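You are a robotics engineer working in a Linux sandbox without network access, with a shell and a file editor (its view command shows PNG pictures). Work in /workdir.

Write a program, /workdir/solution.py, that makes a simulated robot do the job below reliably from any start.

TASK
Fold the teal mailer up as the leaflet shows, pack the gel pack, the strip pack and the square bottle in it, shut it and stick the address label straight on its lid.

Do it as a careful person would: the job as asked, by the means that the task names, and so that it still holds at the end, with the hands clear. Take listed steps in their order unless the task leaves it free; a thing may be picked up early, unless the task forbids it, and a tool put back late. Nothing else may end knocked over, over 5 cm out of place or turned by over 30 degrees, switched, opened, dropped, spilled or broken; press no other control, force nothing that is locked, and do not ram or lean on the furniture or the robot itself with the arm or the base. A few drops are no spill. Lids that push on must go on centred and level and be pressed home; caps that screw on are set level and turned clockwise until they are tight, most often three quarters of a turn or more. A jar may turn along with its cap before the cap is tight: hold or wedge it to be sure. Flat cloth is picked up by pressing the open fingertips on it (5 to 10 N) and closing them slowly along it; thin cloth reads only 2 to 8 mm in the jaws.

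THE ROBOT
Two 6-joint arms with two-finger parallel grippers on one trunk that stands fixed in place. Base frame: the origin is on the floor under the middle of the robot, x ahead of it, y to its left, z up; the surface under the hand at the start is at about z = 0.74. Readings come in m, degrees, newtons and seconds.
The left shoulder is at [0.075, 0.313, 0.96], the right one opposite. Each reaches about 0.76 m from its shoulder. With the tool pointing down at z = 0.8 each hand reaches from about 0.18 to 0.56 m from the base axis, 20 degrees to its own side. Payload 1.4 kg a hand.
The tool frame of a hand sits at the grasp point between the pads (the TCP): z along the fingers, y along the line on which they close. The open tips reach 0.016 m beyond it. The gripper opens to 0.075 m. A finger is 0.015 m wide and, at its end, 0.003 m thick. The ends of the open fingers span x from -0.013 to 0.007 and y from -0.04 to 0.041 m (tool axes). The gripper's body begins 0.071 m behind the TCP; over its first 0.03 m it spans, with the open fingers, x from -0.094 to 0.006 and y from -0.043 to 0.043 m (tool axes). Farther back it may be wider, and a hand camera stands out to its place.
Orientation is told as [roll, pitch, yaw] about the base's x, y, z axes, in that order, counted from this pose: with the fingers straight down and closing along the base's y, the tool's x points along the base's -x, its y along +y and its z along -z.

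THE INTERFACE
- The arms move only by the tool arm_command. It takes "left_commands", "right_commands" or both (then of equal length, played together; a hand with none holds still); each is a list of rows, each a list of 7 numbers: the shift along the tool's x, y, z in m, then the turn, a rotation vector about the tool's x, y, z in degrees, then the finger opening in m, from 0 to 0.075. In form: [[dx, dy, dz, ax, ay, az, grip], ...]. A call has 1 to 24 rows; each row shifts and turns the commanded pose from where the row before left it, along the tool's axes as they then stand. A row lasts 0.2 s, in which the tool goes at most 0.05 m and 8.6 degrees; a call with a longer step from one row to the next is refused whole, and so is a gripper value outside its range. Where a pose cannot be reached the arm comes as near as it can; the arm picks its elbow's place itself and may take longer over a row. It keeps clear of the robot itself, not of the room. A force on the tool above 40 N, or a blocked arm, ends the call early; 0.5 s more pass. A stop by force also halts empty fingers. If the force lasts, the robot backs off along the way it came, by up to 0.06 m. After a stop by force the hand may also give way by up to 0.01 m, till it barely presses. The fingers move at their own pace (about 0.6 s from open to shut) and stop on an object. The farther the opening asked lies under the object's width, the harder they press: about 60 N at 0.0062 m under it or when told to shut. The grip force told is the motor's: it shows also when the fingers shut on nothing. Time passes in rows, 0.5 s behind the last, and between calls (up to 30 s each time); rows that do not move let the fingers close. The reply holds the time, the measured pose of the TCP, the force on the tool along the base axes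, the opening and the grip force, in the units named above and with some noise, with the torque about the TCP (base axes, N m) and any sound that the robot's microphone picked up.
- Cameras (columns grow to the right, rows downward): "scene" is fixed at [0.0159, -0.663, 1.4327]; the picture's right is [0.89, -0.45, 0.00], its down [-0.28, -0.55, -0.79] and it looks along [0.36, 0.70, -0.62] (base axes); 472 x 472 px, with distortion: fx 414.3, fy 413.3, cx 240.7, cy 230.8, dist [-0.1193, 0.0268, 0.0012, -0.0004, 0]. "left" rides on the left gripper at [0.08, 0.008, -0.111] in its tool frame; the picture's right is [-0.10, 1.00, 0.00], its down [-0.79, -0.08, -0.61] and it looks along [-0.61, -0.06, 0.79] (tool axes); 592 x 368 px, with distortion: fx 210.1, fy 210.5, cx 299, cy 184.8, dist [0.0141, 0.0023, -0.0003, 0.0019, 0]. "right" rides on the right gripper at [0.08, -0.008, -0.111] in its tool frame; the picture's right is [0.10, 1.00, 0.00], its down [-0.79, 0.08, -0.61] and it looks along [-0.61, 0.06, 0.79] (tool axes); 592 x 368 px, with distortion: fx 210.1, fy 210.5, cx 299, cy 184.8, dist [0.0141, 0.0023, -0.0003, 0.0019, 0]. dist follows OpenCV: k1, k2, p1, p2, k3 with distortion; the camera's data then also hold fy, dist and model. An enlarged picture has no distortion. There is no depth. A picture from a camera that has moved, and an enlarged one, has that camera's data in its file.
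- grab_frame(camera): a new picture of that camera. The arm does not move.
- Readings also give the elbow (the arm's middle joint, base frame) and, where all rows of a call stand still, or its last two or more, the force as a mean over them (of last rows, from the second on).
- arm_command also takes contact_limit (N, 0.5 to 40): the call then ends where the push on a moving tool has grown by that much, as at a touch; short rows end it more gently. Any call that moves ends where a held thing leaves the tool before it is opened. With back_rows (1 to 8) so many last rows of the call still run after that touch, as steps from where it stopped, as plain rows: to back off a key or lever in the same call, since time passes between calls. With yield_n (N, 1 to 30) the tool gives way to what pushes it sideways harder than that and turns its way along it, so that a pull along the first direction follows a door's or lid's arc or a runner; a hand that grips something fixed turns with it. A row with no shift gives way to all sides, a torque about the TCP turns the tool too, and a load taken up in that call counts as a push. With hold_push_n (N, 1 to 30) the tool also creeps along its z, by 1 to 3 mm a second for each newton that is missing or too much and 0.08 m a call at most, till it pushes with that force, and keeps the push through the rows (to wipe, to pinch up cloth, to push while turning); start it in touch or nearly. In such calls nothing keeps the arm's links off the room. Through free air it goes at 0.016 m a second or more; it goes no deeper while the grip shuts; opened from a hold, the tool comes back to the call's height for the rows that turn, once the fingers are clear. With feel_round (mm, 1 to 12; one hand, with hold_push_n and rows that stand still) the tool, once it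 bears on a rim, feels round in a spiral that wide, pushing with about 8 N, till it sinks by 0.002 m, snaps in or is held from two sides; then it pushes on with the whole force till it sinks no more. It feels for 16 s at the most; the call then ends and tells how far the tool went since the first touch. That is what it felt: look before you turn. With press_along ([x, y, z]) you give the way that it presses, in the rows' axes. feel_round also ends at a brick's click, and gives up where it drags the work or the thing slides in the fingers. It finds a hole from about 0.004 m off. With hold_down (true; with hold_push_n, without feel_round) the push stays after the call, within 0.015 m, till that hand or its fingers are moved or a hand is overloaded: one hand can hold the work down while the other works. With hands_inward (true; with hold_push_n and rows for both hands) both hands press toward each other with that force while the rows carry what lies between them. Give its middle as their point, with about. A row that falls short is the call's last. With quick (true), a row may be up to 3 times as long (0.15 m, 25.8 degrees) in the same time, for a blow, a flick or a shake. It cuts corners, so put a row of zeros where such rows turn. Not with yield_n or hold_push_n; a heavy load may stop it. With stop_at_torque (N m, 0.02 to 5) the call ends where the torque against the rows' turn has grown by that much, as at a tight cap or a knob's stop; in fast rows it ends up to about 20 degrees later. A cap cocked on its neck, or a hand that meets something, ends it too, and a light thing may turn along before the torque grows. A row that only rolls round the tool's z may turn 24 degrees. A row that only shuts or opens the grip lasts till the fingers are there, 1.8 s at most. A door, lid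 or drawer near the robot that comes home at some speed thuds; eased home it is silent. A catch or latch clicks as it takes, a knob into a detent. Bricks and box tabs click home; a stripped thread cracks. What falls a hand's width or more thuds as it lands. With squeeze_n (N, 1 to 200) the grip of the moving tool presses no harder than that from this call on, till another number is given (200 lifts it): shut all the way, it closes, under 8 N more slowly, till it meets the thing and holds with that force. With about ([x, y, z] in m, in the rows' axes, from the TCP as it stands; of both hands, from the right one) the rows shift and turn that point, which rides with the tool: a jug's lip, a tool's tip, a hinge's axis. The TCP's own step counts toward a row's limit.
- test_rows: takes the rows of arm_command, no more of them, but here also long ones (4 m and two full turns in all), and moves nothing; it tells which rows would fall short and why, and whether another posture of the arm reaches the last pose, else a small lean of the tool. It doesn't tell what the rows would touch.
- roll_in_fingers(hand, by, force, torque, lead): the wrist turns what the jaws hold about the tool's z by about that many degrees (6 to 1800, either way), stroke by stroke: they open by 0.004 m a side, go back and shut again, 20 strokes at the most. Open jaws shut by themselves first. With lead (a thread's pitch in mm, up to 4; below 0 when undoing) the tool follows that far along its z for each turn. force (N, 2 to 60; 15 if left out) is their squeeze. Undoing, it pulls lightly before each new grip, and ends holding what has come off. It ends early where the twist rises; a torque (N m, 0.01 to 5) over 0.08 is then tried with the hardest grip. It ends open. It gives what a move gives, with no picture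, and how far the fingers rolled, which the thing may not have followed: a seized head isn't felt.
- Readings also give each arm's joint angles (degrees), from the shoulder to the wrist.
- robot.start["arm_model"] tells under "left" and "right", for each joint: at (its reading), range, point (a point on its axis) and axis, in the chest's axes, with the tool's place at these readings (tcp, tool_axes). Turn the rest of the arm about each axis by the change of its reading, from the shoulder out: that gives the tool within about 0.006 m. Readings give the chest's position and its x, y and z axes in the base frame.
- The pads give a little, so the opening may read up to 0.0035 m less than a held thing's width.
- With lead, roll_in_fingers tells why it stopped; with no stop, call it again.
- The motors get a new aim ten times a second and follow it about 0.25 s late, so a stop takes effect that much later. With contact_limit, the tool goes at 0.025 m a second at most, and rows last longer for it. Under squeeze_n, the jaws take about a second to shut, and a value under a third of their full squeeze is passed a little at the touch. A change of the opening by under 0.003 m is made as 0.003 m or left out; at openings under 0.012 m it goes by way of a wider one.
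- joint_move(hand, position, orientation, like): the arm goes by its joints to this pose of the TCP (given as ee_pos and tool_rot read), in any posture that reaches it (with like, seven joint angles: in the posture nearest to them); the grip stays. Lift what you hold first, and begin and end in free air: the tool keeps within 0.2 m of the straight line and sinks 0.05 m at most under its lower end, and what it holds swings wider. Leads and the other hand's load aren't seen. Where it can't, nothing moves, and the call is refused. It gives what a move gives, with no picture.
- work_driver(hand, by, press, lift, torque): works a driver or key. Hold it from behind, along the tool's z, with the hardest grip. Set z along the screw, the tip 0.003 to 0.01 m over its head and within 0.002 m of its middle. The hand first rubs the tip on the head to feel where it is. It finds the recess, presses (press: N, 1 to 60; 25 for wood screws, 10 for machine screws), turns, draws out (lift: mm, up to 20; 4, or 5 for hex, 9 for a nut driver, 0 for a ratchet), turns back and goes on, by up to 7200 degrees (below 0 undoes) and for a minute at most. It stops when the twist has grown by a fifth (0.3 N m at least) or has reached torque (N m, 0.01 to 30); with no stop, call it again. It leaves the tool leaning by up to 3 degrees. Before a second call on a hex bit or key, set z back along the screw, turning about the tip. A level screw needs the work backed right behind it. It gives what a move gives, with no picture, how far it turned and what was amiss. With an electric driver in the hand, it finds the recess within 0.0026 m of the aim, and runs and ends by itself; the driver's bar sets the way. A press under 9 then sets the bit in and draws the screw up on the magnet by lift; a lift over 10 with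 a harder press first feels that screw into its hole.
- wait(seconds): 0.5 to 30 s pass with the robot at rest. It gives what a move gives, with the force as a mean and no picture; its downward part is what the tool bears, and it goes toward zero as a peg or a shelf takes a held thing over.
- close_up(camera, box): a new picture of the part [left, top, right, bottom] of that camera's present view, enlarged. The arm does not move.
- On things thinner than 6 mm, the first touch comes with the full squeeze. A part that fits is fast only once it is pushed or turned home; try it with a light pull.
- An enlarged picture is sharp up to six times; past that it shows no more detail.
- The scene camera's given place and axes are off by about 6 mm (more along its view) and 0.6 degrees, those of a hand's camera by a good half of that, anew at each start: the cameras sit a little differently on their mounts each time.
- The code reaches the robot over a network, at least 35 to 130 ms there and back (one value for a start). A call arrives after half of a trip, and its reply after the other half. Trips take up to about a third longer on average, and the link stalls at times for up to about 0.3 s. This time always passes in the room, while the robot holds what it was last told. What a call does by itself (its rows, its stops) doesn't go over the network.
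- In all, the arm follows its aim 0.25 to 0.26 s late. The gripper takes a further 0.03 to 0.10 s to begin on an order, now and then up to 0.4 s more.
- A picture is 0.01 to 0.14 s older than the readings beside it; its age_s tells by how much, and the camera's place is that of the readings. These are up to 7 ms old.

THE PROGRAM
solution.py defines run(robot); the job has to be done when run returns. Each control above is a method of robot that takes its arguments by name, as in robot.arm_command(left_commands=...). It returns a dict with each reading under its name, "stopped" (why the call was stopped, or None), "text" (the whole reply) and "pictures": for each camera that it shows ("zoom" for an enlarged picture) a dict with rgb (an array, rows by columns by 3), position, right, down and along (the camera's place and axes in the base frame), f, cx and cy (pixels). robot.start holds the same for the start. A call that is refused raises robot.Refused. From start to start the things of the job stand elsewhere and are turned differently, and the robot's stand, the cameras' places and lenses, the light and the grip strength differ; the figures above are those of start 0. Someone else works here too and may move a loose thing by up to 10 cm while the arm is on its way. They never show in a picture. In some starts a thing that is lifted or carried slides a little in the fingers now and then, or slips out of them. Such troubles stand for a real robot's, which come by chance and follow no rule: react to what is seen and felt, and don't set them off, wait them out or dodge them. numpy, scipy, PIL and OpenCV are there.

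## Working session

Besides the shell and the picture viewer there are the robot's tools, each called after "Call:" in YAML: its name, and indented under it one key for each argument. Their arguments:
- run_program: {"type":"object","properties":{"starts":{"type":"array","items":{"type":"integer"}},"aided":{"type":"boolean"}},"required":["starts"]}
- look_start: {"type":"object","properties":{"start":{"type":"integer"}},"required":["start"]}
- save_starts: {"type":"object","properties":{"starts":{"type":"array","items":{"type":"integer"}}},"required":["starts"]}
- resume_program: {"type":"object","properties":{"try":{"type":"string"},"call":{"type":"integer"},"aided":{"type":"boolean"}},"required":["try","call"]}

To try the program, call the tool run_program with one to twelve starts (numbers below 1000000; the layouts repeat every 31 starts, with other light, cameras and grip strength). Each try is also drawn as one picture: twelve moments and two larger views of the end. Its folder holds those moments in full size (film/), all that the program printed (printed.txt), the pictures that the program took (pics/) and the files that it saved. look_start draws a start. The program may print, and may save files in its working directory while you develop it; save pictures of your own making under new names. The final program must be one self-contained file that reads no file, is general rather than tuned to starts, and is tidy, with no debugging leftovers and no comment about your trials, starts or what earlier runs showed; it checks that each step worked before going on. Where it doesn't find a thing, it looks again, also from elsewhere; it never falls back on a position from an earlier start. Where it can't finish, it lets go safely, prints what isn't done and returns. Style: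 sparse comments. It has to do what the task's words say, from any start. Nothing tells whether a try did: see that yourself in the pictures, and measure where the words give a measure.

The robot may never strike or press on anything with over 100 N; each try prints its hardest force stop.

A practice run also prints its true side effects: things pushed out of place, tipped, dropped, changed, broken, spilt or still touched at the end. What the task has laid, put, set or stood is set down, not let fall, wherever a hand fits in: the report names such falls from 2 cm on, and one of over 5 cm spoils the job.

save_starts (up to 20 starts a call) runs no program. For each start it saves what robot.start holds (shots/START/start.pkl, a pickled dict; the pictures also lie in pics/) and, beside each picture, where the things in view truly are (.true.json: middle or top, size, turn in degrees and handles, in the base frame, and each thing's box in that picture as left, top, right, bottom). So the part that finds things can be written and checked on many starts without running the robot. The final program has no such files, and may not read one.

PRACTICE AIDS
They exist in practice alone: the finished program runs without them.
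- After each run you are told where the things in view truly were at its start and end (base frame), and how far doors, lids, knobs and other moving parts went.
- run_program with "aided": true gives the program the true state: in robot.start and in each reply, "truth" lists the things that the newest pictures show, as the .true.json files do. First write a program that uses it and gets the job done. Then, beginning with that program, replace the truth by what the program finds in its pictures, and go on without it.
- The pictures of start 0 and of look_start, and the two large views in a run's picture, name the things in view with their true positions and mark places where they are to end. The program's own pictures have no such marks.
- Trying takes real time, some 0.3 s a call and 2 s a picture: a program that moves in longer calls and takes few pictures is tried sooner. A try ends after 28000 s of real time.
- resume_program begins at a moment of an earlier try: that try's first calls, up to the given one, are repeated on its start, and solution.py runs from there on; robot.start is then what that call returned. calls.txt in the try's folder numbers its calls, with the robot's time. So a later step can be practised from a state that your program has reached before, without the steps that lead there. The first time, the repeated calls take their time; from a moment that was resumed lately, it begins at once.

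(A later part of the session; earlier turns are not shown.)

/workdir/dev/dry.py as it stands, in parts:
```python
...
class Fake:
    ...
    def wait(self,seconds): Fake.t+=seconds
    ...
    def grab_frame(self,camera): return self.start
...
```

```bash
cd /workdir; for s in 13 15 16 17 19 21 22 24 25 26 28; do echo "== $s"; grep "tab \|click\|press " runs/094_start$s/log.txt | sed 's/arm_command//; s/stopped in row//; s/the held thing left the tool; the comm*a*n*/LEFT/; s/roll \(.*\) F \[.*\] w/r\1 w/; s/tilt//; s/ at \[.*\]//' | cut -c1-90 | tr '\n' ';' | sed 's/tab //g; s/  */ /g'; echo; done; sed -n '/def roll_side/,/def straddling/p' src/f_fold.py; sed -n '/def take_side/,$p' src/f_fold.py
```

```text
== 13
[269] narrow o89.8 t69.6 i108.9 x90.54 r-0.0 w13.7 0 0;[272] roll13 o90.4 t75.1 i105.1 x92.01 r9.3 w15.5 0 0;[273] ! 9 (right hand): LEFT ['heard: click, click'];[276] back o89.6 t80.1 i99.0 x90.82 r0.4 w13.7 0 2;[279] pressed o89.6 t80.2 i99.0 x90.92 r-0.3 w35.5 0 2;[351] narrow o89.6 t79.4 i99.7 x90.83 r-0.2 w14.1 0 2;[352] ! ['heard: click, click'];[354] roll13 o90.5 t80.6 i99.9 x92.17 r6.6 w11.8 1 4;[356] back o89.6 t80.6 i98.6 x90.91 r0.1 w13.7 0 4;[359] pressed o89.6 t80.6 i98.6 x90.91 r-0.0 w35.5 0 4;
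== 15
[276] narrow o90.1 t69.7 i105.1 x86.84 r-0.3 w12.6 0 0;[279] roll13 o90.5 t76.6 i103.8 x92.16 r8.8 w13.7 0 0;[281] back o89.6 t78.8 i100.3 x90.85 r0.5 w13.7 0 0;[282] ! ['heard: click, click'];[284] roll15 o90.4 t80.2 i100.1 x91.98 r9.9 w16.2 0 2;[288] back o89.6 t80.4 i98.7 x90.81 r0.1 w13.7 0 2;[291] pressed o89.6 t80.4 i98.7 x90.81 r-0.1 w35.6 0 2;[363] narrow o89.6 t79.9 i99.3 x90.92 r-0.5 w14.0 0 2;[364] ! ['heard: click, click'];[366] roll13 o90.5 t81.4 i99.1 x92.16 r6.7 w11.5 0 4;[368] back o89.6 t82.6 i96.7 x90.97 r-0.0 w13.7 0 4;[371] pressed o89.6 t82.6 i96.7 x90.97 r-0.1 w35.6 0 4;
== 16
[248] narrow o89.7 t69.8 i106.7 x88.55 r-0.2 w14.4 0 0;[251] roll13 o90.5 t68.7 i111.3 x92.03 r7.5 w12.5 0 0;[253] back o89.8 t69.6 i108.3 x89.94 r0.2 w13.7 0 0;[258] roll15 o90.5 t77.2 i103.2 x92.14 r8.0 w13.3 0 0;[260] back o89.6 t77.7 i101.4 x90.88 r0.4 w13.7 0 0;[262] ! ['heard: click, click'];[264] roll17 o90.5 t79.8 i100.6 x92.08 r10.2 w16.8 0 2;[268] back o89.6 t79.4 i99.8 x90.93 r0.3 w14.0 0 2;[271] pressed o89.6 t79.4 i99.8 x90.93 r0.4 w35.9 0 2;[345] narrow o89.6 t70.0 i105.6 x87.66 r-0.3 w14.4 0 2;[348] roll13 o90.4 t76.9 i103.4 x92.06 r9.3 w14.8 0 2;[349] ! 6 (left hand): LEFT ['heard: click, click'];[352] back o89.6 t80.4 i98.8 x90.91 r0.3 w12.9 0 4;[355] pressed o89.6 t80.4 i98.8 x90.91 r0.0 w35.9 0 4;
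== 17
[253] narrow o89.8 t69.6 i108.8 x90.44 r0.2 w14.3 0 0;[256] roll13 o90.5 t73.3 i106.9 x92.06 r8.4 w14.0 1 0;[258] back o89.9 t69.4 i109.3 x90.74 r0.3 w13.6 0 0;[261] roll15 o90.4 t78.6 i101.8 x92.11 r10.7 w16.4 0 0;[264] ! ['heard: click, click'];[265] back o89.6 t79.9 i99.3 x90.92 r0.7 w14.3 1 2;[268] pressed o89.6 t79.9 i99.3 x90.92 r0.1 w36.0 1 2;[345] narrow o89.6 t69.7 i106.2 x87.97 r0.0 w12.3 2 2;[348] roll13 o90.5 t75.1 i105.2 x92.10 r8.2 w13.3 1 2;[350] back o89.6 t79.2 i99.9 x90.84 r-0.3 w14.3 1 2;[351] ! ['heard: click, click'];[353] roll15 o90.4 t80.8 i99.6 x92.07 r9.4 w15.7 1 4;[357] back o89.6 t81.0 i98.2 x90.90 r-0.0 w13.3 1 4;[360] pressed o89.6 t81.0 i98.2 x90.90 r-0.2 w36.0 1 4;
== 19
[322] narrow o89.4 t71.6 i102.1 x85.72 r0.3 w15.3 0 0;[324] ! ['heard: click, click'];[325] roll13 o90.4 t80.2 i100.2 x92.08 r9.5 w15.9 0 2;[329] back o89.6 t80.7 i98.5 x90.91 r0.5 w13.8 0 2;[332] pressed o89.6 t80.7 i98.5 x90.91 r-0.6 w36.0 0 2;[405] narrow o90.4 t74.1 i95.6 x81.64 r-0.7 w16.2 0 2;[407] ! 8 (left hand): LEFT ['heard: click, click'];[410] roll13 o90.4 t80.3 i100.1 x92.08 r8.6 w15.6 0 4;[414] back o89.6 t81.0 i98.2 x90.90 r-0.1 w14.1 0 4;[417] pressed o89.6 t81.0 i98.2 x90.90 r0.1 w36.0 0 4;
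== 21
[244] narrow o90.0 t69.6 i105.5 x87.15 r-0.3 w12.3 0 0;[247] roll13 o90.5 t76.7 i103.6 x92.06 r9.0 w14.0 0 0;[249] back o89.6 t78.5 i100.7 x90.96 r0.4 w13.5 0 0;[251] ! ['heard: click, click'];[252] roll15 o90.4 t80.0 i100.4 x92.08 r10.2 w16.0 0 2;[256] back o89.6 t80.2 i99.0 x90.92 r0.3 w13.0 0 2;[259] pressed o89.6 t80.2 i99.0 x90.92 r0.1 w36.0 0 2;[331] narrow o89.9 t69.5 i109.0 x90.54 r0.3 w14.0 0 2;[334] roll13 o90.5 t73.9 i106.4 x92.14 r6.8 w11.5 1 2;[336] back o89.6 t80.1 i99.1 x90.92 r-0.1 w13.8 0 2;[337] ! ['heard: click, click'];[339] roll15 o90.4 t81.5 i98.9 x92.06 r10.5 w16.3 0 4;[343] back o89.6 t82.2 i97.0 x90.88 r0.5 w14.3 0 4;[346] pressed o89.6 t82.2 i97.0 x90.88 r-0.0 w36.2 0 4;
== 22
[251] narrow o90.1 t69.6 i105.1 x86.75 r-0.1 w13.2 0 0;[254] roll13 o90.5 t76.0 i104.3 x92.07 r8.6 w13.9 0 0;[256] back o89.6 t78.4 i100.7 x90.86 r0.2 w13.5 0 0;[258] ! ['heard: click, click'];[259] roll15 o90.4 t79.8 i100.6 x92.09 r10.1 w16.2 0 2;[263] back o89.6 t80.2 i99.0 x90.92 r0.5 w13.2 0 2;[266] pressed o89.6 t80.2 i99.0 x90.92 r-0.2 w36.3 0 2;[341] narrow o90.0 t69.4 i105.9 x87.36 r0.0 w12.9 0 2;[344] roll13 o90.5 t76.8 i103.6 x92.15 r8.3 w13.5 0 2;[346] back o89.6 t79.2 i100.0 x90.94 r0.1 w14.5 0 2;[347] ! ['heard: click, click'];[349] roll15 o90.4 t80.8 i99.6 x92.07 r9.6 w15.8 0 4;[353] back o89.6 t81.0 i98.2 x90.90 r0.0 w13.2 0 4;[356] pressed o89.6 t81.0 i98.2 x90.90 r-0.1 w36.0 0 4;
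== 24
[283] narrow o90.3 t69.3 i105.6 x86.95 r0.7 w13.1 0 0;[286] roll13 o90.5 t76.2 i104.1 x92.07 r8.2 w13.4 0 0;[288] back o89.7 t76.7 i102.4 x90.90 r0.7 w13.9 0 0;[290] ! ['heard: click, click'];[291] roll15 o90.4 t79.4 i100.9 x92.00 r10.5 w16.8 0 2;[295] back o89.6 t79.5 i99.7 x90.93 r1.0 w13.3 0 2;[298] pressed o89.6 t79.5 i99.7 x90.93 r-0.3 w36.3 0 2;[371] narrow o90.0 t70.1 i104.0 x86.14 r0.2 w13.3 0 2;[374] roll13 o90.5 t78.1 i102.3 x92.12 r8.7 w13.4 0 2;[376] back o89.6 t79.5 i99.7 x90.93 r0.1 w13.9 0 2;[377] ! ['heard: click, click'];[379] roll15 o90.4 t80.8 i99.5 x91.97 r10.4 w16.2 0 4;[383] back o89.6 t81.1 i98.1 x90.90 r0.2 w13.2 0 4;[386] pressed o89.6 t81.1 i98.1 x90.90 r-0.2 w36.2 0 4;
== 25
[239] narrow o89.6 t69.8 i106.0 x87.86 r-0.6 w14.4 0 0;[242] roll13 o90.4 t76.6 i103.6 x91.96 r8.3 w15.2 0 0;[243] ! 7 (right hand): LEFT ['heard: click, click'];[246] back o89.6 t80.0 i99.6 x91.32 r0.1 w12.9 0 2;[249] pressed o89.6 t80.1 i99.1 x90.92 r-0.1 w35.9 0 2;[324] narrow o89.7 t69.8 i106.4 x88.25 r-0.4 w14.1 0 2;[327] roll13 o90.4 t75.8 i104.5 x92.08 r8.7 w15.2 0 2;[328] ! 8 (left hand): LEFT ['heard: click, click'];[331] back o89.6 t80.6 i98.6 x90.91 r0.1 w13.7 0 4;[334] pressed o89.6 t80.6 i98.6 x90.91 r-0.3 w35.5 0 4;
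== 26
[260] narrow o89.8 t69.7 i105.8 x87.56 r-0.2 w12.5 0 0;[263] roll13 o90.5 t76.9 i103.5 x92.15 r8.2 w13.3 0 0;[265] back o89.6 t79.9 i99.2 x90.82 r0.3 w13.7 0 0;[266] ! ['heard: click, click'];[268] roll15 o90.4 t81.3 i99.1 x92.06 r9.8 w16.0 0 2;[272] back o89.6 t81.4 i97.8 x90.89 r0.1 w12.5 0 2;[275] pressed o89.6 t81.4 i97.8 x90.89 r-0.0 w35.7 0 2;[347] narrow o89.6 t79.7 i99.5 x90.93 r-0.5 w14.4 0 2;[348] ! ['heard: click, click'];[350] roll13 o90.4 t82.1 i98.3 x92.05 r8.2 w15.2 0 4;[354] back o89.6 t82.0 i97.2 x90.88 r0.2 w13.7 0 4;[357] pressed o89.6 t82.0 i97.2 x90.88 r-0.0 w35.7 0 4;
== 28
[237] narrow o90.0 t70.7 i102.8 x85.52 r-0.5 w13.9 0 0;[239] ! ['heard: click, click'];[240] roll13 o90.5 t79.8 i100.7 x92.18 r7.0 w12.0 0 2;[242] back o89.6 t81.0 i98.2 x90.90 r0.2 w13.9 0 2;[245] pressed o89.6 t81.0 i98.2 x90.90 r0.1 w35.8 0 2;[319] narrow o90.1 t69.5 i105.5 x87.05 r0.1 w12.5 0 2;[321] ! ['heard: click, click'];[322] roll13 o90.4 t79.5 i100.9 x92.09 r7.7 w13.7 0 4;[324] back o89.6 t79.8 i99.4 x90.93 r-0.1 w15.1 0 4;[327] pressed o89.6 t79.8 i99.4 x90.93 r0.0 w36.0 0 4;
    def roll_side(self, s):
        arm, holder, place, table = self.arm_at(s), self.arm_at(-s), self.sight.place, self.ROLL

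        def rolling(*stance):
            return self.side_scenes(place, s, *stance)

        def aim_at(stage):
            return self.side_aim(self.sight.place, s, stage, *stance, table)

        stance = self.plan(rolling, (0, 30), (12, 15))
        self.travel(arm, Aim(shifted(aim_at(0).T, Z * 30), 0), aim_at(0).T)
        self.go(holder, self.holding(place, 0, 55 if self.grip.name == 'lid' else 35), rest=1)
        self.go(arm, aim_at(10).T, speed=80)
        self.go(holder, self.holding(place, 0), self.holding(place))
        for name, angle in (('outer', 6), ('top', 4), ('inner', 4)):
            self.sight.expect((name, s), angle, 3)
        self.steady(holder)
        snap(self, 'under', (arm.name,), arm=arm)
        effort = self.follow(arm, aim_at, (20, 30, 40), 1.5, 8)
        for _ in range(3):
            effort = self.steer(arm, aim_at, (50, 60, 70), effort, 10, sure=False)
            if arm.lag < 9:
                self.follow(arm, aim_at, (80, 90, 100), min(effort, 4), 4)
            snap(self, 'rolled', (arm.name,), arm=arm)
            if arm.lag < 12 and self.latch_side(arm, s, stance[1]):
                return
            table, effort = self.ROLL_AGAIN, 2
            self.go(arm, Aim(arm.at, 50), Aim(shifted(arm.at, Z * (TABLE + 95 - arm.at[2, 3])), 50), squeeze_n=200)
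            self.go(arm, Aim(shifted(aim_at(40).T, Z * 45), 75), Aim(aim_at(40).T, 75))
        raise Failure('a side wall does not click home')

    def straddling(self, s, pitch, grip, roll=0, press=0, z=13):
    def take_side(self, s):
        arm, place = self.arm_at(s), self.sight.place

        def taking(along, slant):
            pinch = Pinch(('outer', s), 1, along, 32, slant)
            return [{arm: pinch.aim(place, {('outer', s): 90}, 36, back=back)} for back in (45, 0)]

        along, slant = self.plan(taking, (-5, -25), (15, 20))
        self.travel(arm, *[scene[arm] for scene in taking(along, slant)])
        self.grip, self.misfit = Pinch(('outer', s), 1, along, 32, slant), np.eye(4)
        self.go(arm, self.holding(place, 0), self.holding(place, 0), rest=2)
        self.go(arm, self.holding(place))
        snap(self, 'taken', (arm.name,), arm=arm)

    def carry(self, holder, place, back=90, rounds=1):
        start = self.sight.place
        change = inv(start) @ place
        if np.linalg.norm(change[:2, 3]) > 8 or abs(bearing(change[:, 0])) > 3:
            self.go(holder, *[self.holding(blend(start, place, t), 0, 6) for t in np.linspace(0, 1, 6)], rest=1)
            self.go(holder, self.holding(place, 2), self.holding(place))
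            self.sight.expect_place(place, 8)
        self.steady(holder, back, rounds)

    def steady(self, holder, back=90, rounds=5):
        """Looks how the held mailer stands, and takes the kink out of back wall and lid."""
        by_lid = self.grip.name == 'lid'
        for left in range(rounds, 0, -1):
            held = self.sight.place @ self.misfit
            self.go(holder, self.holding(self.sight.place, back=back), rest=1)
            self.sight.expect('back', back - 5 * by_lid, 7 if by_lid else 2)
            self.sight.expect('lid', 4, 7)
            self.look(self.other(holder), moved=7)
            self.misfit = inv(self.sight.place) @ held
            kink = 58 * (cos(self.sight.folds['back']) - cos(back)) * by_lid
            if abs(kink) < 3 or left == 1:
                break
            self.misfit = self.misfit @ pose(-Y * np.clip(kink, -10, 10))

    def fold_side(self, s):
        arm, holder = self.arm_at(s), self.arm_at(-s)
        leaning = 80 if self.grip.name == 'lid' else 90

        def tucking(*there):
            return [{**scene, holder: self.holding(flat(*there), back=leaning)} for t in (-1, 1)
                    for scene in self.ear_scenes(flat(*there), s, t, *self.EAR_STANCES[t])[1::3]]

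        def rolling(pitch, *there):
            return [{**scene, holder: self.holding(flat(*there))} for scene in self.side_scenes(flat(*there), s, 0, pitch)[::3]]

        there = self.plan(tucking, (max(self.edge + 85, 360), -10 * s, -90 + 15 * s), (50, 140, 25))
        self.carry(holder, flat(*there), leaning, 3)
        self.fold_ear(s, -1)
        self.steady(holder, leaning, 3)
        self.fold_ear(s, 1)
        self.steady(holder, rounds=2)
        self.right_front(s)
        save(self, f'ears{s}')
        there = self.plan(rolling, (30, *there), (15, 60, 160, 25))[1:]
        if np.linalg.norm(there[:2] - self.sight.place[:2, 3]) > 25:
            self.park(arm)
        self.carry(holder, flat(*there))
        self.roll_side(s)
        for name in side_parts(s):
            self.sight.expect(name, {'top': 82, 'inner': 98}.get(name[0], 90), 1)
        self.sight.expect('front', 88, 2)

    def fold_sides(self):
        self.fold_side(1)
        self.take_side(1)
        self.let_go(self.left, 40, 85)
        self.park(self.left)
        save(self, 'right')
        self.fold_side(-1)
        self.sight.expect('front', 90, 1)
        self.park(self.left)

    def set_tray(self, place):
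        """The right hand, which holds a side wall, sets the mailer in a place and leaves it."""
        self.carry(self.right, place)
        self.let_go(self.right, 30, 50)
        self.park(self.right)
        self.look(self.left, self.right, moved=6)
```

```bash
cd /workdir; sed -n '1,130p' dev/devtools.py; cat exp/e58.py; sed -n 300,316p runs/094_start18/calls.txt; grep -n "def shoot" -A14 src/d_sight.py
```

```text
import pickle, time, traceback
np.set_printoptions(precision=1, suppress=True, linewidth=200)
_LOG = open('log.txt', 'w')
class Spy:
    def __init__(self, robot):
        self.r = robot; self.start = robot.start; self.Refused = robot.Refused; self.n = 0; self.base = 0; self.truth = {}; self.last = robot.start
        self.take(robot.start)
    def take(self, r):
        self.fresh = {t['name']: t for t in r.get('truth', [])}
        self.truth.update(self.fresh)
    def __getattr__(self, name):
        def call(**k):
            self.n += 1
            r = getattr(self.r, name)(**k)
            self.take(r)
            if 'clock' in r: self.last = r
            odd = [l for l in r['text'].split('\n') if not l.startswith(('left_', 'right_', 'chest', 'clock', 'right joints', 'left joints')) and 'times; it has' not in l and 'stops so far' not in l and l.strip()]
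            if (odd or r['stopped']) and name not in ('grab_frame',): log('   !', name, (r['stopped'] or '')[:70], [o[:150] for o in odd if not o.startswith('stopped')])
            return r
        return call
SPY = None
def log(*a):
    a = [round(float(v), 2) if isinstance(v, (float, np.floating)) else v for v in a]
    print(f'[{SPY.n}]' if SPY else '', *a, file=_LOG, flush=True)
SHORT = {'teal mailer ' + k: v for k, v in {'front wall': 'front', 'back wall': 'back', 'lid': 'lid', 'tuck flap': 'flap'}.items()}
for _s, _n in ((1, 'right'), (-1, 'left')):
    for _k, _v in {'front ear': 'front ear', 'back ear': 'back ear', 'lid wing': 'wing', 'outer wall': 'outer', 'wall top': 'top', 'inner wall': 'inner'}.items():
        SHORT[f'teal mailer {_n} {_k}'] = (_v, _s)
def nm(n): return n if isinstance(n, str) else {'front ear': 'fe', 'back ear': 'be', 'wing': 'w', 'outer': 'o', 'top': 't', 'inner': 'i'}[n[0]] + 'LR'[n[1] > 0]
def true_folds(fresh=True): return {SHORT[k]: t['now'] for k, t in (SPY.fresh if fresh else SPY.truth).items() if k in SHORT}
def truth_line():
    m = SPY.truth.get('teal mailer')
    if not m: return ''
    return f"{m['centre']} {m['yaw']} t{m['tilt']} " + ' '.join(f'{nm(k)}={v:.0f}' for k, v in true_folds().items() if abs(v) > .5)
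def state(job, arm):
    B = inv(job.sight.place)
    return f"{arm.name[0]} at {apply(B, arm.at[:3, 3])} goal {apply(B, arm.goal[:3, 3])} F {B[:3, :3] @ arm.force} w {arm.width:.1f}"
def snap(job, tag, cams=('scene',), focus=None, arm=None):
    got = {}
    for cam in cams:
        if cam == 'scene':
            c, r = focus or ((0, 40, 40), 170)
            shot = job.sight.zoom('scene', apply(job.sight.place, vec(*c) + r * np.vstack([np.eye(3), -np.eye(3)]) * (1, 1, .6)), 0)
        else: shot = job.sight.shoot(cam)
        got.update(SPY.fresh)
        im = np.ascontiguousarray(shot.rgb[..., ::-1]).astype('u1')
        if cam != 'scene': im = np.ascontiguousarray(im[::-1, ::-1])
        cv2.imwrite(f's{SPY.n:03d}_{tag}.jpg', im)
    SPY.fresh = got
    log(tag, truth_line(), '|', state(job, arm) if arm else '')
def save(job, tag):
    d = {k: v for k, v in vars(job).items() if k not in ('robot', 'body', 'left', 'right', 'sight', 'cards', 'finder')}
    d = {k: ('Pinch', v.name, v.flip, v.along, v.radius, v.slant) if isinstance(v, Pinch) else v for k, v in d.items()}
    pickle.dump(dict(n=SPY.n + SPY.base, job=d, finder=(job.finder.free, job.finder.tints), left=vars(job.left), right=vars(job.right), x=job.sight.x, P=job.sight.P, mount=job.sight.mount,
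                     pictures={c: {**p, 'rgb': np.asarray(p['rgb']).shape} for c, p in SPY.start['pictures'].items()}), open(f'state_{tag}.pkl', 'wb'))
    log('SAVED', tag)
def restore(blob):
    import base64
    r = SPY.wait(seconds=0.5)
    d = min((pickle.loads(base64.b64decode(b)) for b in blob), key=lambda d: sum(np.linalg.norm(Arm(n, r).read[:3, 3] - d[n]['read'][:3, 3]) for n in SIDE))
    SPY.base = d['n']
    SPY.start = {**r, 'pictures': {c: {**p, 'rgb': np.zeros(p['rgb'], 'u1')} for c, p in d['pictures'].items()}}
    job = Job(SPY)
    vars(job).update({k: Pinch(*v[1:]) if isinstance(v, tuple) and v[:1] == ('Pinch',) else v for k, v in d['job'].items()}); vars(job.left).update(d['left']); vars(job.right).update(d['right'])
    job.finder.free, job.finder.tints = d.get('finder', (True, {}))
    job.sight.mount = d['mount']; job.sight.keep(d['x'], d['P']); job.body.note(r)
    return job
def run(robot):
    global SPY
    SPY = Spy(robot); t0 = time.time()
    try:
        experiment(restore(BLOB) if BLOB else Job(SPY))
    except Exception:
        log(traceback.format_exc()); print('EXC')
    log('real', time.time() - t0, 'cpu', time.process_time())
import os
START = int(os.getcwd().split('start')[-1]) if 'start' in os.getcwd() else 0
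def ang(*names): f = true_folds(); return ','.join(f'{f[n]:.0f}' if n in f else '?' for n in names)
def tf(name): return true_folds(False).get(name, 0)
def sync(job, place=True, cam='scene'):
    """take the folds (and the place if it has moved) from the truth"""
    for k, v in true_folds(False).items(): job.sight.expect(k, v, 3)
    m = SPY.truth['teal mailer']; T = flat(m['centre'][0] * 1000, m['centre'][1] * 1000, m['yaw'])
    d = inv(job.sight.place) @ T
    if np.linalg.norm(d[:2, 3]) > 4 or abs(bearing(d[:, 0])) > 1.6: job.sight.expect_place(T, 3); log('moved', d[:2, 3], bearing(d[:, 0]))
def wrench(job, arm):
    q = inverse(arm.side, arm.read)[0]; given = inverse(arm.side, arm.sent)[0] - q
    tau = (given - FRICTION * arm.slack) * STIFFNESS
    W = np.array([rotvec(forward(arm.side, q + d) @ inv(forward(arm.side, q))) for d in np.eye(6) / 100]) * 100
    s = np.linalg.lstsq(np.c_[levers(arm.side, q), W * 100] / (STIFFNESS * FRICTION)[:, None], tau / (STIFFNESS * FRICTION), rcond=0.02)[0]
    B = job.sight.place[:3, :3].T
    return f"F{B @ s[:3]} M{(B @ s[3:] * 10).round()}cNm ft{(B @ SPY.last[arm.name + '_ft_torque'] * 100).round()} dR{B @ rotvec(arm.goal @ inv(arm.at))} dp{B @ (arm.goal - arm.at)[:3, 3]} w{arm.width:.1f}"
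def look(job, cam, spread=6):
    S = job.sight; shot = S.shoot(cam); old = S.place
    for k, v in true_folds(False).items(): S.expect(k, v, 2)
    S.expect_place(S.place, spread); r = S.fit([shot], (14, 10, 6, 4, 3)); d = inv(old) @ S.place
    log('look', cam, r, d[:3, 3], bearing(d[:, 0]))
def true_things(job, edge):
    job.edge = edge
    for n, size in (('gel pack', (90, 48, 17)), ('strip pack', (85, 36, 17)), ('square bottle', (85, 30, 30))):
        t = SPY.truth.get(n)
        if t: job.things[n] = solid(pose(np.array(t['centre']) * 1000, turn(Z * t['yaw'])), size)
    t = SPY.truth['address label']; T = pose(np.array(t['centre']) * 1000, turn(Z * t['yaw']))
    job.things['feeder'] = solid(T @ pose((0, 25, -37)), (120, 143, 75), 15)
def err(job):
    if 'teal mailer' not in SPY.truth: return ''
    m = SPY.truth['teal mailer']; d = inv(flat(m['centre'][0] * 1000, m['centre'][1] * 1000, m['yaw'])) @ job.sight.place
    f = job.sight.folds
    return f"err {d[:3, 3]} {bearing(d[:, 0]):.1f} " + ' '.join(f'{nm(k)}={v:.0f}({f[k] - v:+.0f})' for k, v in true_folds(False).items() if abs(v) > 3 or abs(f[k] - v) > 3)
def why(job, scenes):
    out = []; R = job.room(scenes); k = 0
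    for i, scene in enumerate(scenes):
        parts = job.obstacles({k: v for aim in scene.values() for k, v in aim.folds.items()})
        for arm, aim in scene.items():
            for c in np.nonzero(R[k] < job.ROOM * 0.6)[0]:
                what = ['reach', 'table', 'trunk', 'casing', 'finger', 'arms'][c]
                me = Posture(arm.side, aim.T, aim.grip)
                if c == 3: what += ':' + min((g, nm(n) if n in PANELS else str(n), w) for n, p in parts.items() for g, w in ((hand_gaps(aim.T, aim.grip, p)[0], ''), (me.link_gap(p), '*')))[1]
                if c == 4: what += ':' + min((hand_gaps(aim.T, aim.grip, p)[1], nm(n) if n in PANELS else str(n)) for n, p in parts.items() if n not in aim.touch)[1]
                if c == 0: what += str(inverse(arm.side, aim.T)[0].round())
                out.append(f'{i}{arm.name[0]}.{what}={R[k, c]:.0f}')
            k += 1
    return ' '.join(out[:8])
def off(name, place):
    t = SPY.truth.get(name)
    if place is None or not t: return ''
    return f"at {place[:3, 3] - Z * TABLE} off {place[:2, 3] - np.array(t['centre'][:2]) * 1000} {wrap(bearing(place[:, 0]) - t['yaw'], 360 if name == LABEL else 180):.1f}"
def keep_shots(job, tag, shots):
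    out = [dict(camera=s.camera, picture={**s.picture, 'rgb': cv2.imencode('.png', np.asarray(s.picture['rgb']))[1]}, hands=s.hands, T=s.T) for s in shots]
    pickle.dump(dict(shots=out, truth=dict(SPY.truth), x=job.sight.x, P=job.sight.P, mount=job.sight.mount), open(f'shots_{SPY.n:03d}_{tag}.pkl', 'wb'))
def experiment(job):
    self, s = job, -1
    arm, holder = self.arm_at(s), self.arm_at(-s)
    def rolling(pitch, *there):
        return [{**scene, holder: self.holding(flat(*there))} for scene in self.side_scenes(flat(*there), s, 0, pitch)[::3]]
    p = self.sight.place
    there = self.plan(rolling, (30, *p[:2, 3], bearing(p[:, 0])), (15, 60, 160, 25))[1:]
    if np.linalg.norm(there[:2] - self.sight.place[:2, 3]) > 25:
        self.park(arm)
    self.carry(holder, flat(*there))
    self.roll_side(s)
300 556.4 s arm_command
301 557.2 s arm_command
302 558.1 s arm_command
303 559.1 s arm_command
304 560.1 s arm_command
305 561.2 s arm_command
306 562.1 s arm_command
307 562.2 s grab_frame
308 563.1 s arm_command
309 565.9 s arm_command
310 567.4 s arm_command
311 568.6 s arm_command
312 568.7 s grab_frame
313 570.4 s arm_command
314 574.2 s arm_command
315 574.4 s grab_frame
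316 578.2 s arm_command
152:    def shoot(self, camera, box=None):
153-        if box is None:
154-            picture = self.robot.grab_frame(camera=camera)['pictures'][camera]
155-        else:
156-            picture = self.robot.close_up(camera=camera, box=[int(v) for v in box])['pictures']['zoom']
157-        shot = Shot(camera, picture, self.body)
158-        shot.T = self.camera_of(shot, self.x)
159-        return shot
160-
161-    def zoom(self, camera, points, margin=8):
162-        """An enlarged picture around these points."""
163-        whole = Shot(camera, self.robot.start['pictures'][camera], self.body)
164-        uv = whole.project(points, self.camera_of(whole, self.x))
165-        size = np.array(whole.teal.shape[::-1])
166-        low, high = np.clip(uv.min(0) - margin, 0, size), np.clip(uv.max(0) + margin, 0, size)
```

```bash
cd /workdir; cat > solution.py <<'E'
def run(robot):
    print(robot.start['text'][-600:])
    print(list(robot.start))
    print(robot.wait(seconds=0.5)['text'][-300:])
E
```

```text
(no output)
```

Call:
resume_program:
  try: "094_start18"
  call: 312
  aided: true

```text
start 18: the program ran to its end; ended at 570 s after 1 calls; force stops 0; side effects: wj mailer lid is still touched; wj mailer left dust is still touched; wj mailer right side is still touched; picture: runs/095_start18/film.png
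truly, at the start (base frame, m): teal mailer middle [0.349, -0.051, 0.741], turned -115.0 degrees; gel pack middle [0.444, 0.295, 0.748], turned 134.0 degrees; teal mailer inside top [0.353, -0.052, 0.743], turned -115.0 degrees; strip pack middle [0.594, 0.229, 0.748], turned -99.0 degrees; square bottle middle [0.316, 0.258, 0.755], turned 109.0 degrees; address label middle [0.461, -0.397, 0.815], turned -115.0 degrees; teal mailer right outer wall middle [0.296, -0.167, 0.741], turned to -0.0 degrees (shut 90.0, open 0.0); teal mailer right wall top middle [0.283, -0.196, 0.741], turned to 0.0 degrees (shut 90.0, open 0.0); teal mailer right front ear middle [0.226, -0.125, 0.741], turned to -0.0 degrees (shut 90.0, open 0.0); teal mailer right back ear middle [0.374, -0.192, 0.741], turned to 0.0 degrees (shut 90.0, open 0.0); teal mailer right inner wall middle [0.27, -0.225, 0.741], turned to 0.0 degrees (shut 90.0, open 0.0); teal mailer left front ear middle [0.324, 0.091, 0.741], turned to -0.0 degrees (shut 90.0, open 0.0); teal mailer left inner wall middle [0.429, 0.124, 0.741], turned to 0.0 degrees (shut 90.0, open 0.0); teal mailer front wall middle [0.274, -0.016, 0.741], turned to 0.0 degrees (shut 90.0, open 0.0); teal mailer back wall middle [0.425, -0.085, 0.741], turned to -0.0 degrees (shut 90.0, open 0.0); teal mailer left wall top middle [0.416, 0.095, 0.741], turned to 0.0 degrees (shut 90.0, open 0.0)
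truly, at the end (base frame, m): teal mailer middle [0.385, 0.016, 0.742], turned -72.0 degrees; gel pack middle [0.45, 0.511, 0.748], turned 150.0 degrees; teal mailer inside top [0.388, 0.017, 0.743], turned -72.0 degrees; strip pack middle [0.521, 0.425, 0.748], turned -119.0 degrees; square bottle middle [0.314, 0.509, 0.755], turned 120.0 degrees; address label middle [0.461, -0.397, 0.815], turned -115.0 degrees; teal mailer right inner wall middle [0.412, -0.071, 0.772], turned to 98.8 degrees (shut 90.0, open 0.0); teal mailer right outer wall middle [0.414, -0.078, 0.771], turned to 89.6 degrees (shut 90.0, open 0.0); teal mailer left lid wing middle [0.405, 0.136, 0.852], turned to 0.0 degrees (shut 90.0, open 0.0); teal mailer right wall top middle [0.413, -0.075, 0.8], turned to 80.4 degrees (shut 90.0, open 0.0); teal mailer right back ear middle [0.443, -0.065, 0.77], turned to 89.5 degrees (shut 90.0, open 0.0); teal mailer right front ear middle [0.383, -0.084, 0.77], turned to 89.5 degrees (shut 90.0, open 0.0); teal mailer left back ear middle [0.401, 0.146, 0.769], turned to 0.0 degrees (shut 90.0, open 0.0); teal mailer lid middle [0.437, 0.033, 0.852], turned to 2.8 degrees (shut 90.0, open 0.0); teal mailer right lid wing middle [0.47, -0.071, 0.853], turned to 0.2 degrees (shut 90.0, open 0.0); teal mailer back wall middle [0.437, 0.033, 0.771], turned to 88.1 degrees (shut 90.0, open 0.0)
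truly, parts that move: teal mailer right outer wall turns from 90 (shut) to 0 (open) degrees: -0 at the start, -0 to 90.5 on the way, 89.6 at the end; teal mailer right wall top turns from 90 (shut) to 0 (open) degrees: 0 at the start, -0.1 to 99.3 on the way, 80.4 at the end; teal mailer right front ear turns from 90 (shut) to 0 (open) degrees: -0 at the start, -54.6 to 139.1 on the way, 89.5 at the end; teal mailer right back ear turns from 90 (shut) to 0 (open) degrees: 0 at the start, 0 to 153.2 on the way, 89.5 at the end; teal mailer right inner wall turns from 90 (shut) to 0 (open) degrees: 0 at the start, 0 to 99.5 on the way, 98.8 at the end; teal mailer left front ear turns from 90 (shut) to 0 (open) degrees: -0 at the start, -54.6 to -0 on the way, -24.3 at the end; teal mailer left inner wall turns from 90 (shut) to 0 (open) degrees: 0 at the start, 0 to 0 on the way, 0 at the end; teal mailer front wall turns from 90 (shut) to 0 (open) degrees: 0 at the start, 0 to 155.2 on the way, 86.9 at the end
taken
['stopped', 'text', 'clock', 'left_ee_pos', 'left_tool_rot', 'left_force', 'left_ft_torque', 'left_grip_width', 'left_gripper_force', 'left_joint angles', 'left_elbow', 'right_ee_pos', 'right_tool_rot', 'right_force', 'right_ft_torque', 'right_grip_width', 'right_gripper_force', 'right_joint angles', 'right_elbow', 'chest position', 'chest axes', 'heard', 'taken', 'truth', 'pictures', 'arm_model']
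1.01]
right_ft_torque: [0.02, 0.01, 0.02]
right_grip_width: 0.0145
right_gripper_force: 1.0
right_joint angles: [37.1, 29.5, 0.0, 121.3, -5.7, 100.9, 18.7]
right_elbow: [0.18, -0.2091, 1.19]
chest position: [-0.0002, 0.0, 0.9602]
chest axes: [[1.0, 0.0, 0.0002], [0.0, 1.0, 0.0], [-0.0002, 0.0, 1.0]]
```

```bash
cd /workdir; cat > solution.py <<'E'
def run(robot):
    print('heard', robot.start['heard'], 'taken', robot.start['taken'])
    r = robot.wait(seconds=0.5)
    print(list(r), r.get('heard'))
    r = robot.grab_frame(camera='right')
    print(list(r), r['text'])
E
grep -n "heard" runs/094_start18/log.txt | head; grep "press " runs/094_start18/log.txt | head -12; grep -h "press " runs/091_start*/log.txt | head -20
```

```text
[344] press 3 0 r at [94.7 -3.6 62.9] goal [93.2  0.  62. ] F [-0.3  3.3 -7.7] w 0.0
[345] press 7 0 r at [93.9 -4.5 61.9] goal [93.2  0.  62. ] F [ -0.1   3.1 -11.4] w 0.0
[346] press 11 0 r at [93.6 -5.6 60.6] goal [93.2  0.  62. ] F [  0.2   2.7 -14.7] w 0.0
[347] press 15 0 r at [92.7 -7.6 58.5] goal [93.2  0.  62. ] F [  0.4   2.3 -18.1] w 0.0
[397] press 3 0 r at [91.4 -4.4 60.9] goal [91.9 -0.  62. ] F [ 0.2  2.8 -6.7] w 0.0
[398] press 7 0 r at [91.3 -4.9 60.1] goal [91.9 -0.  62. ] F [  0.3   2.5 -10.2] w 0.0
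[399] press 11 0 r at [91.4 -6.4 59.1] goal [91.9 -0.  62. ] F [  0.5   2.  -13.3] w 0.0
[400] press 15 0 r at [91.  -8.  57.6] goal [91.9 -0.  62. ] F [  0.6   1.7 -16.3] w 0.0
[447] press 3 0 r at [91.8 -3.6 61.3] goal [91.6 -0.  62. ] F [ 0.2  2.9 -6.8] w 0.0
[448] press 7 0 r at [90.6 -4.8 59.9] goal [91.6 -0.  62. ] F [  0.5   2.3 -10.1] w 0.0
[449] press 11 0 r at [91.2 -6.1 59.2] goal [91.6 -0.  62. ] F [  0.4   2.3 -13.7] w 0.0
[450] press 15 0 r at [90.8 -7.6 57.4] goal [91.6 -0.  62. ] F [  0.7   1.4 -16.1] w 0.0
[279] press 3 0 r at [95.9 -1.1 64.2] goal [95.6 -0.  62. ] F [-0.3  2.7 -8. ] w 0.0
[280] press 7 0 r at [96.3 -1.6 63.6] goal [95.6 -0.  62. ] F [ -0.3   2.5 -11.7] w 0.0
[281] press 11 0 r at [95.9 -2.1 63. ] goal [95.6 -0.  62. ] F [ -0.3   2.7 -15.8] w 0.0
[282] press 15 0 r at [97.6 -3.3 62. ] goal [95.6 -0.  62. ] F [ -0.3   2.3 -19.2] w 0.0
[326] press 3 0 r at [97.8 -0.7 64.5] goal [97. -0. 62.] F [-0.3  3.1 -8.5] w 0.0
[327] press 7 0 r at [97.5 -1.6 63.8] goal [97. -0. 62.] F [ -0.4   2.9 -12.3] w 0.0
[328] press 11 0 r at [97.8 -2.2 62.9] goal [97. -0. 62.] F [ -0.3   2.7 -15.8] w 0.0
[329] press 15 0 r at [97.3 -3.5 62.2] goal [97. -0. 62.] F [ -0.2   2.7 -19.9] w 0.0
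[292] press 3 0 r at [95.8 -1.1 63.3] goal [97.4 -0.  62. ] F [ 0.5  2.8 -7.3] w 0.0
[293] press 7 0 r at [95.5 -1.7 62.8] goal [97.4 -0.  62. ] F [  0.6   3.  -11.2] w 0.0
[294] press 11 0 r at [94.7 -3.  61.4] goal [97.4 -0.  62. ] F [  0.7   2.9 -15. ] w 0.0
[295] press 15 0 r at [94.2 -4.6 60.1] goal [97.4 -0.  62. ] F [  0.8   2.7 -18.8] w 0.0
[344] press 3 2 r at [95.4 -1.8 62.9] goal [96.2  0.  62. ] F [ 0.4  2.5 -6.9] w 0.0
[353] press 3 0 l at [-95.5  -1.6  63. ] goal [-94.7  -0.   62. ] F [ 0.2  1.6 -5.2] w 0.0
[354] press 7 0 l at [-95.4  -2.2  62.2] goal [-94.7  -0.   62. ] F [ 0.1  1.3 -8.6] w 0.0
[355] press 11 0 l at [-95.  -3.  61.] goal [-94.7  -0.   62. ] F [  0.    1.3 -12.3] w 0.0
[356] press 15 0 l at [-95.6  -4.8  59.9] goal [-94.7  -0.   62. ] F [ -0.    1.4 -16.4] w 0.0
[406] press 3 0 l at [-95.   -2.1  63.5] goal [-94.5   0.   62. ] F [ 0.2  1.8 -5.8] w 0.0
[407] press 7 0 l at [-95.   -2.8  62.7] goal [-94.5   0.   62. ] F [ 0.1  1.6 -9. ] w 0.0
[408] press 11 0 l at [-95.1  -3.7  61.7] goal [-94.5   0.   62. ] F [ -0.    1.6 -12.9] w 0.0
```

Call:
resume_program:
  try: "094_start18"
  call: 312

```text
start 18: the program ran to its end; ended at 570 s after 2 calls; force stops 0; side effects: wj mailer lid is still touched; wj mailer left dust is still touched; wj mailer right side is still touched; picture: runs/096_start18/film.png
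truly, at the start (base frame, m): teal mailer middle [0.349, -0.051, 0.741], turned -115.0 degrees; gel pack middle [0.444, 0.295, 0.748], turned 134.0 degrees; teal mailer inside top [0.353, -0.052, 0.743], turned -115.0 degrees; strip pack middle [0.594, 0.229, 0.748], turned -99.0 degrees; square bottle middle [0.316, 0.258, 0.755], turned 109.0 degrees; address label middle [0.461, -0.397, 0.815], turned -115.0 degrees; teal mailer right outer wall middle [0.296, -0.167, 0.741], turned to -0.0 degrees (shut 90.0, open 0.0); teal mailer right wall top middle [0.283, -0.196, 0.741], turned to 0.0 degrees (shut 90.0, open 0.0); teal mailer right front ear middle [0.226, -0.125, 0.741], turned to -0.0 degrees (shut 90.0, open 0.0); teal mailer right back ear middle [0.374, -0.192, 0.741], turned to 0.0 degrees (shut 90.0, open 0.0); teal mailer right inner wall middle [0.27, -0.225, 0.741], turned to 0.0 degrees (shut 90.0, open 0.0); teal mailer left front ear middle [0.324, 0.091, 0.741], turned to -0.0 degrees (shut 90.0, open 0.0); teal mailer left inner wall middle [0.429, 0.124, 0.741], turned to 0.0 degrees (shut 90.0, open 0.0); teal mailer front wall middle [0.274, -0.016, 0.741], turned to 0.0 degrees (shut 90.0, open 0.0); teal mailer back wall middle [0.425, -0.085, 0.741], turned to -0.0 degrees (shut 90.0, open 0.0); teal mailer left wall top middle [0.416, 0.095, 0.741], turned to 0.0 degrees (shut 90.0, open 0.0)
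truly, at the end (base frame, m): teal mailer middle [0.385, 0.016, 0.742], turned -72.0 degrees; gel pack middle [0.45, 0.511, 0.748], turned 150.0 degrees; teal mailer inside top [0.388, 0.017, 0.743], turned -72.0 degrees; address label middle [0.461, -0.397, 0.815], turned -115.0 degrees; teal mailer right inner wall middle [0.412, -0.071, 0.772], turned to 98.8 degrees (shut 90.0, open 0.0); teal mailer right outer wall middle [0.414, -0.078, 0.771], turned to 89.6 degrees (shut 90.0, open 0.0); teal mailer left lid wing middle [0.405, 0.136, 0.852], turned to 0.0 degrees (shut 90.0, open 0.0); teal mailer right wall top middle [0.413, -0.075, 0.8], turned to 80.4 degrees (shut 90.0, open 0.0); teal mailer right front ear middle [0.383, -0.084, 0.77], turned to 89.5 degrees (shut 90.0, open 0.0); teal mailer left back ear middle [0.401, 0.146, 0.769], turned to 0.0 degrees (shut 90.0, open 0.0); teal mailer lid middle [0.437, 0.033, 0.852], turned to 2.8 degrees (shut 90.0, open 0.0); teal mailer right lid wing middle [0.47, -0.071, 0.853], turned to 0.2 degrees (shut 90.0, open 0.0); teal mailer back wall middle [0.437, 0.033, 0.771], turned to 88.1 degrees (shut 90.0, open 0.0); teal mailer front wall middle [0.332, -0.001, 0.77], turned to 87.9 degrees (shut 90.0, open 0.0); teal mailer left outer wall middle [0.346, 0.138, 0.742], turned to 0.5 degrees (shut 90.0, open 0.0); teal mailer tuck flap middle [0.436, 0.032, 0.93], turned to 0.0 degrees (shut 90.0, open 0.0)
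truly, parts that move: teal mailer right outer wall turns from 90 (shut) to 0 (open) degrees: -0 at the start, -0 to 89.6 on the way, 89.6 at the end; teal mailer right wall top turns from 90 (shut) to 0 (open) degrees: 0 at the start, 0 to 80.4 on the way, 80.4 at the end; teal mailer right front ear turns from 90 (shut) to 0 (open) degrees: -0 at the start, -0 to 89.5 on the way, 89.5 at the end; teal mailer right back ear turns from 90 (shut) to 0 (open) degrees: 0 at the start, 0 to 0 on the way, 0 at the end; teal mailer right inner wall turns from 90 (shut) to 0 (open) degrees: 0 at the start, 0 to 98.8 on the way, 98.8 at the end; teal mailer left front ear turns from 90 (shut) to 0 (open) degrees: -0 at the start, -0 to -0 on the way, -0 at the end; teal mailer left inner wall turns from 90 (shut) to 0 (open) degrees: 0 at the start, 0 to 0 on the way, 0 at the end; teal mailer front wall turns from 90 (shut) to 0 (open) degrees: 0 at the start, 0 to 87.9 on the way, 87.9 at the end
heard click, click taken 
['stopped', 'text', 'clock', 'left_ee_pos', 'left_tool_rot', 'left_force', 'left_mean force', 'left_ft_torque', 'left_grip_width', 'left_gripper_force', 'left_joint angles', 'left_elbow', 'right_ee_pos', 'right_tool_rot', 'right_force', 'right_mean force', 'right_ft_torque', 'right_grip_width', 'right_gripper_force', 'right_joint angles', 'right_elbow', 'chest position', 'chest axes', 'pictures'] None
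['stopped', 'text', 'taken', 'pictures'] taken
```

```bash
cd /workdir; sed -n '/SAVED survey/,/SAVED make_room/p' runs/094_start28/log.txt | cut -c1-200; echo; sed -n '/SAVED make_room/,/SAVED fold_front/p' runs/094_start24/log.txt | cut -c1-220; grep -B4 -A3 "passed its limit" runs/094_start22/log.txt | cut -c1-220; grep -c "passed its limit" runs/091_start*/log.txt
```

```text
[30] SAVED survey
[30] plan moving [  0. 180.  10.] [ 30.  60. 178.  50.  50.  50.] 0.0 
[32] find square bottle 0.95 at [425.  232.8   0. ] off [3.  2.8] 0.0
[35] picked square bottle 29.5 l at [-265.1 -153.7   15.2] goal [-266.6 -152.8   17. ] F [-0.2  0.  -1. ] w 29.5
[39] down square bottle l at [-496.  -253.3   15.7] goal [-499.4 -249.9   17. ] F [-0.4  0.2 -3.6] w 29.5
[41] plan moving [  0. 180.  19.] [  7.  47. 283.  50.  27.  50.] 0.0 
[43] find gel pack 1.0 at [600.3 283.3   0. ] off [-0.7  3.3] -0.0
[46] picked gel pack 47.8 l at [-380.1   -5.5    6.1] goal [-379.1   -7.2    6. ] F [-0.2  0.2 -0.9] w 47.8
[50] down gel pack l at [-480.7 -136.1    5.9] goal [-483.8 -131.     6. ] F [-0.6  0.6 -3.8] w 47.5
[52] plan moving [  3. 180.  41.] [  8.  27. 190.  28.   3.  50.] 0.14 
[54] find strip pack 0.94 at [695.6 181.6   0. ] off [-0.4  5.6] 0.6
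[57] picked strip pack 35.3 l at [-318.2  120.9    6.2] goal [-318.8  121.7    6. ] F [-0.4  0.9 -1.2] w 35.3
[62] down strip pack l at [-547.1 -197.2   25.4] goal [-546.7 -201.9    6. ] F [-0.3  1.  -7.2] w 35.3
[65] SAVED make_room

[64] SAVED make_room
[64] plan cranking [  1. -38.  -8. 400. -40. -45.] [15. 15. 27. 50. 50. 33.] 0.0 
[64] plan prying [ 1. -1.  1. 45.  0. 28.] [ 21.  34. 111.  50.  50.  50.] 0.0 
[67] look 0.94 [0. 0.] err [ 3.2  6.8 -0. ] -0.4 
[76] pry 20 32.2
[80] look 0.94 [0. 0.] err [ 3.   6.9 -0. ] -0.9 front=6(+0)
[80] plan prying [ 1. -1.  1. 45.  0. 28.] [ 19.  34. 116.  50.  50.  50.] 0.0 
[83] look 0.95 [0. 0.] err [ 2.8  6.6 -0. ] -0.9 front=6(+0)
[92] pry 20 41.8
[96] look 0.94 [0. 0.] err [ 2.7  5.8 -0. ] -1.1 front=9(-0)
[96] plan prying [ 1. -1.  1. 45.  0. 28.] [ 16.  34. 126.  50.  50.  50.] 0.0 
[99] look 0.94 [0. 0.] err [ 2.6  5.6 -0. ] -1.1 front=9(-0)
[108] pry 28.0 54.1
[112] look 0.94 [0. 0.] err [ 2.8  4.6 -0. ] -0.4 front=13(-0)
[112] plan prying [ 1. -1.  1. 45.  0. 28.] [ 13.  34. 135.  50.  50.  50.] 0.0 
[115] look 0.95 [0. 0.] err [ 2.8  4.6 -0. ] -0.5 front=13(-0)
[124] pry 28.0 53.8
[125]    ! arm_command stopped in row 3 (right hand): the force on the tool passed its limit  []
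[128] look 0.05 [12. 60.] err [ -3.7 -57.   -0. ] 5.5 front=13(+6)
[130] look 0.93 [0. 0.] err [ 2.9  4.7 -0. ] -1.3 front=13(+1)
[130] plan prying [ 1. -1.  1. 45.  0. 28.] [  5.  34. 172.  50.  50.  50.] 0.02 
[134] look 0.94 [0. 0.] err [ 3.2  4.8 -0. ] -1.3 front=13(+1)
[143]    ! arm_command stopped in row 2 (right hand): the force on the tool passed its limit  []
[143] pry 20 52.6
[147] look 0.95 [0. 0.] err [ 3.5  3.7 -0. ] -0.5 front=17(+0)
[147] plan bringing [  1.  -1.   1.  42.   0. 400. -40. -45.] [15. 28. 96. 50. 50. 48.] 0.0 
[151] front taken 52.82 39.08 2.6
[159] look 0.86 [0. 0.] err [ 4.3 -1.9 -0. ] -0.8 front=42(+7)
[159] plan cranking [  1. -41. -16. 414. -40. -45.] [23. 14. 27. 50. 50. 20.] 0.0 
[163] front taken 65 30.3 2.5
[166] over [0.416, -0.034, 0.741] -44.0 t0 front=148 feL=-21 feR=-21 | l at [-40.3 -21.3  17.9] goal [-40.9 -26.3  13.8] F [  1.8  -0.7 -15.7] w 4.1
[174] look 0.95 [0. 0.] err [ 4.1 -1.9 -0. ] -0.8 feR=-33(+1) front=85(+1) feL=-33(-0)
[174] SAVED fold_front
[65] SAVED make_room
[65] plan cranking [  1. -38.  -8. 400. -40. -45.] [17. 15. 27. 50. 50. 33.] 0.0 
[65] plan prying [-1.  1. -1. 45.  0. 28.] [23. 34. 86. 50. 50. 50.] 0.0 
[68] look 0.94 [0. 0.] err [-4.2  6.7 -0. ] 0.9 
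[75]    ! arm_command stopped in row 2 (left hand): the force on the tool passed its limit a []
[75] pry 8 68.6
[79] look 0.94 [0. 0.] err [-5.   6.2 -0. ] 0.5 front=3(+0)
[79] plan prying [-1.  1. -1. 45.  0. 28.] [22. 34. 91. 50. 50. 50.] 0.0 
runs/091_start11/log.txt:0
runs/091_start13/log.txt:0
runs/091_start16/log.txt:1
runs/091_start18/log.txt:0
runs/091_start2/log.txt:0
runs/091_start20/log.txt:0
runs/091_start23/log.txt:0
runs/091_start3/log.txt:0
runs/091_start30/log.txt:0
runs/091_start4/log.txt:0
runs/091_start7/log.txt:0
runs/091_start8/log.txt:0
```

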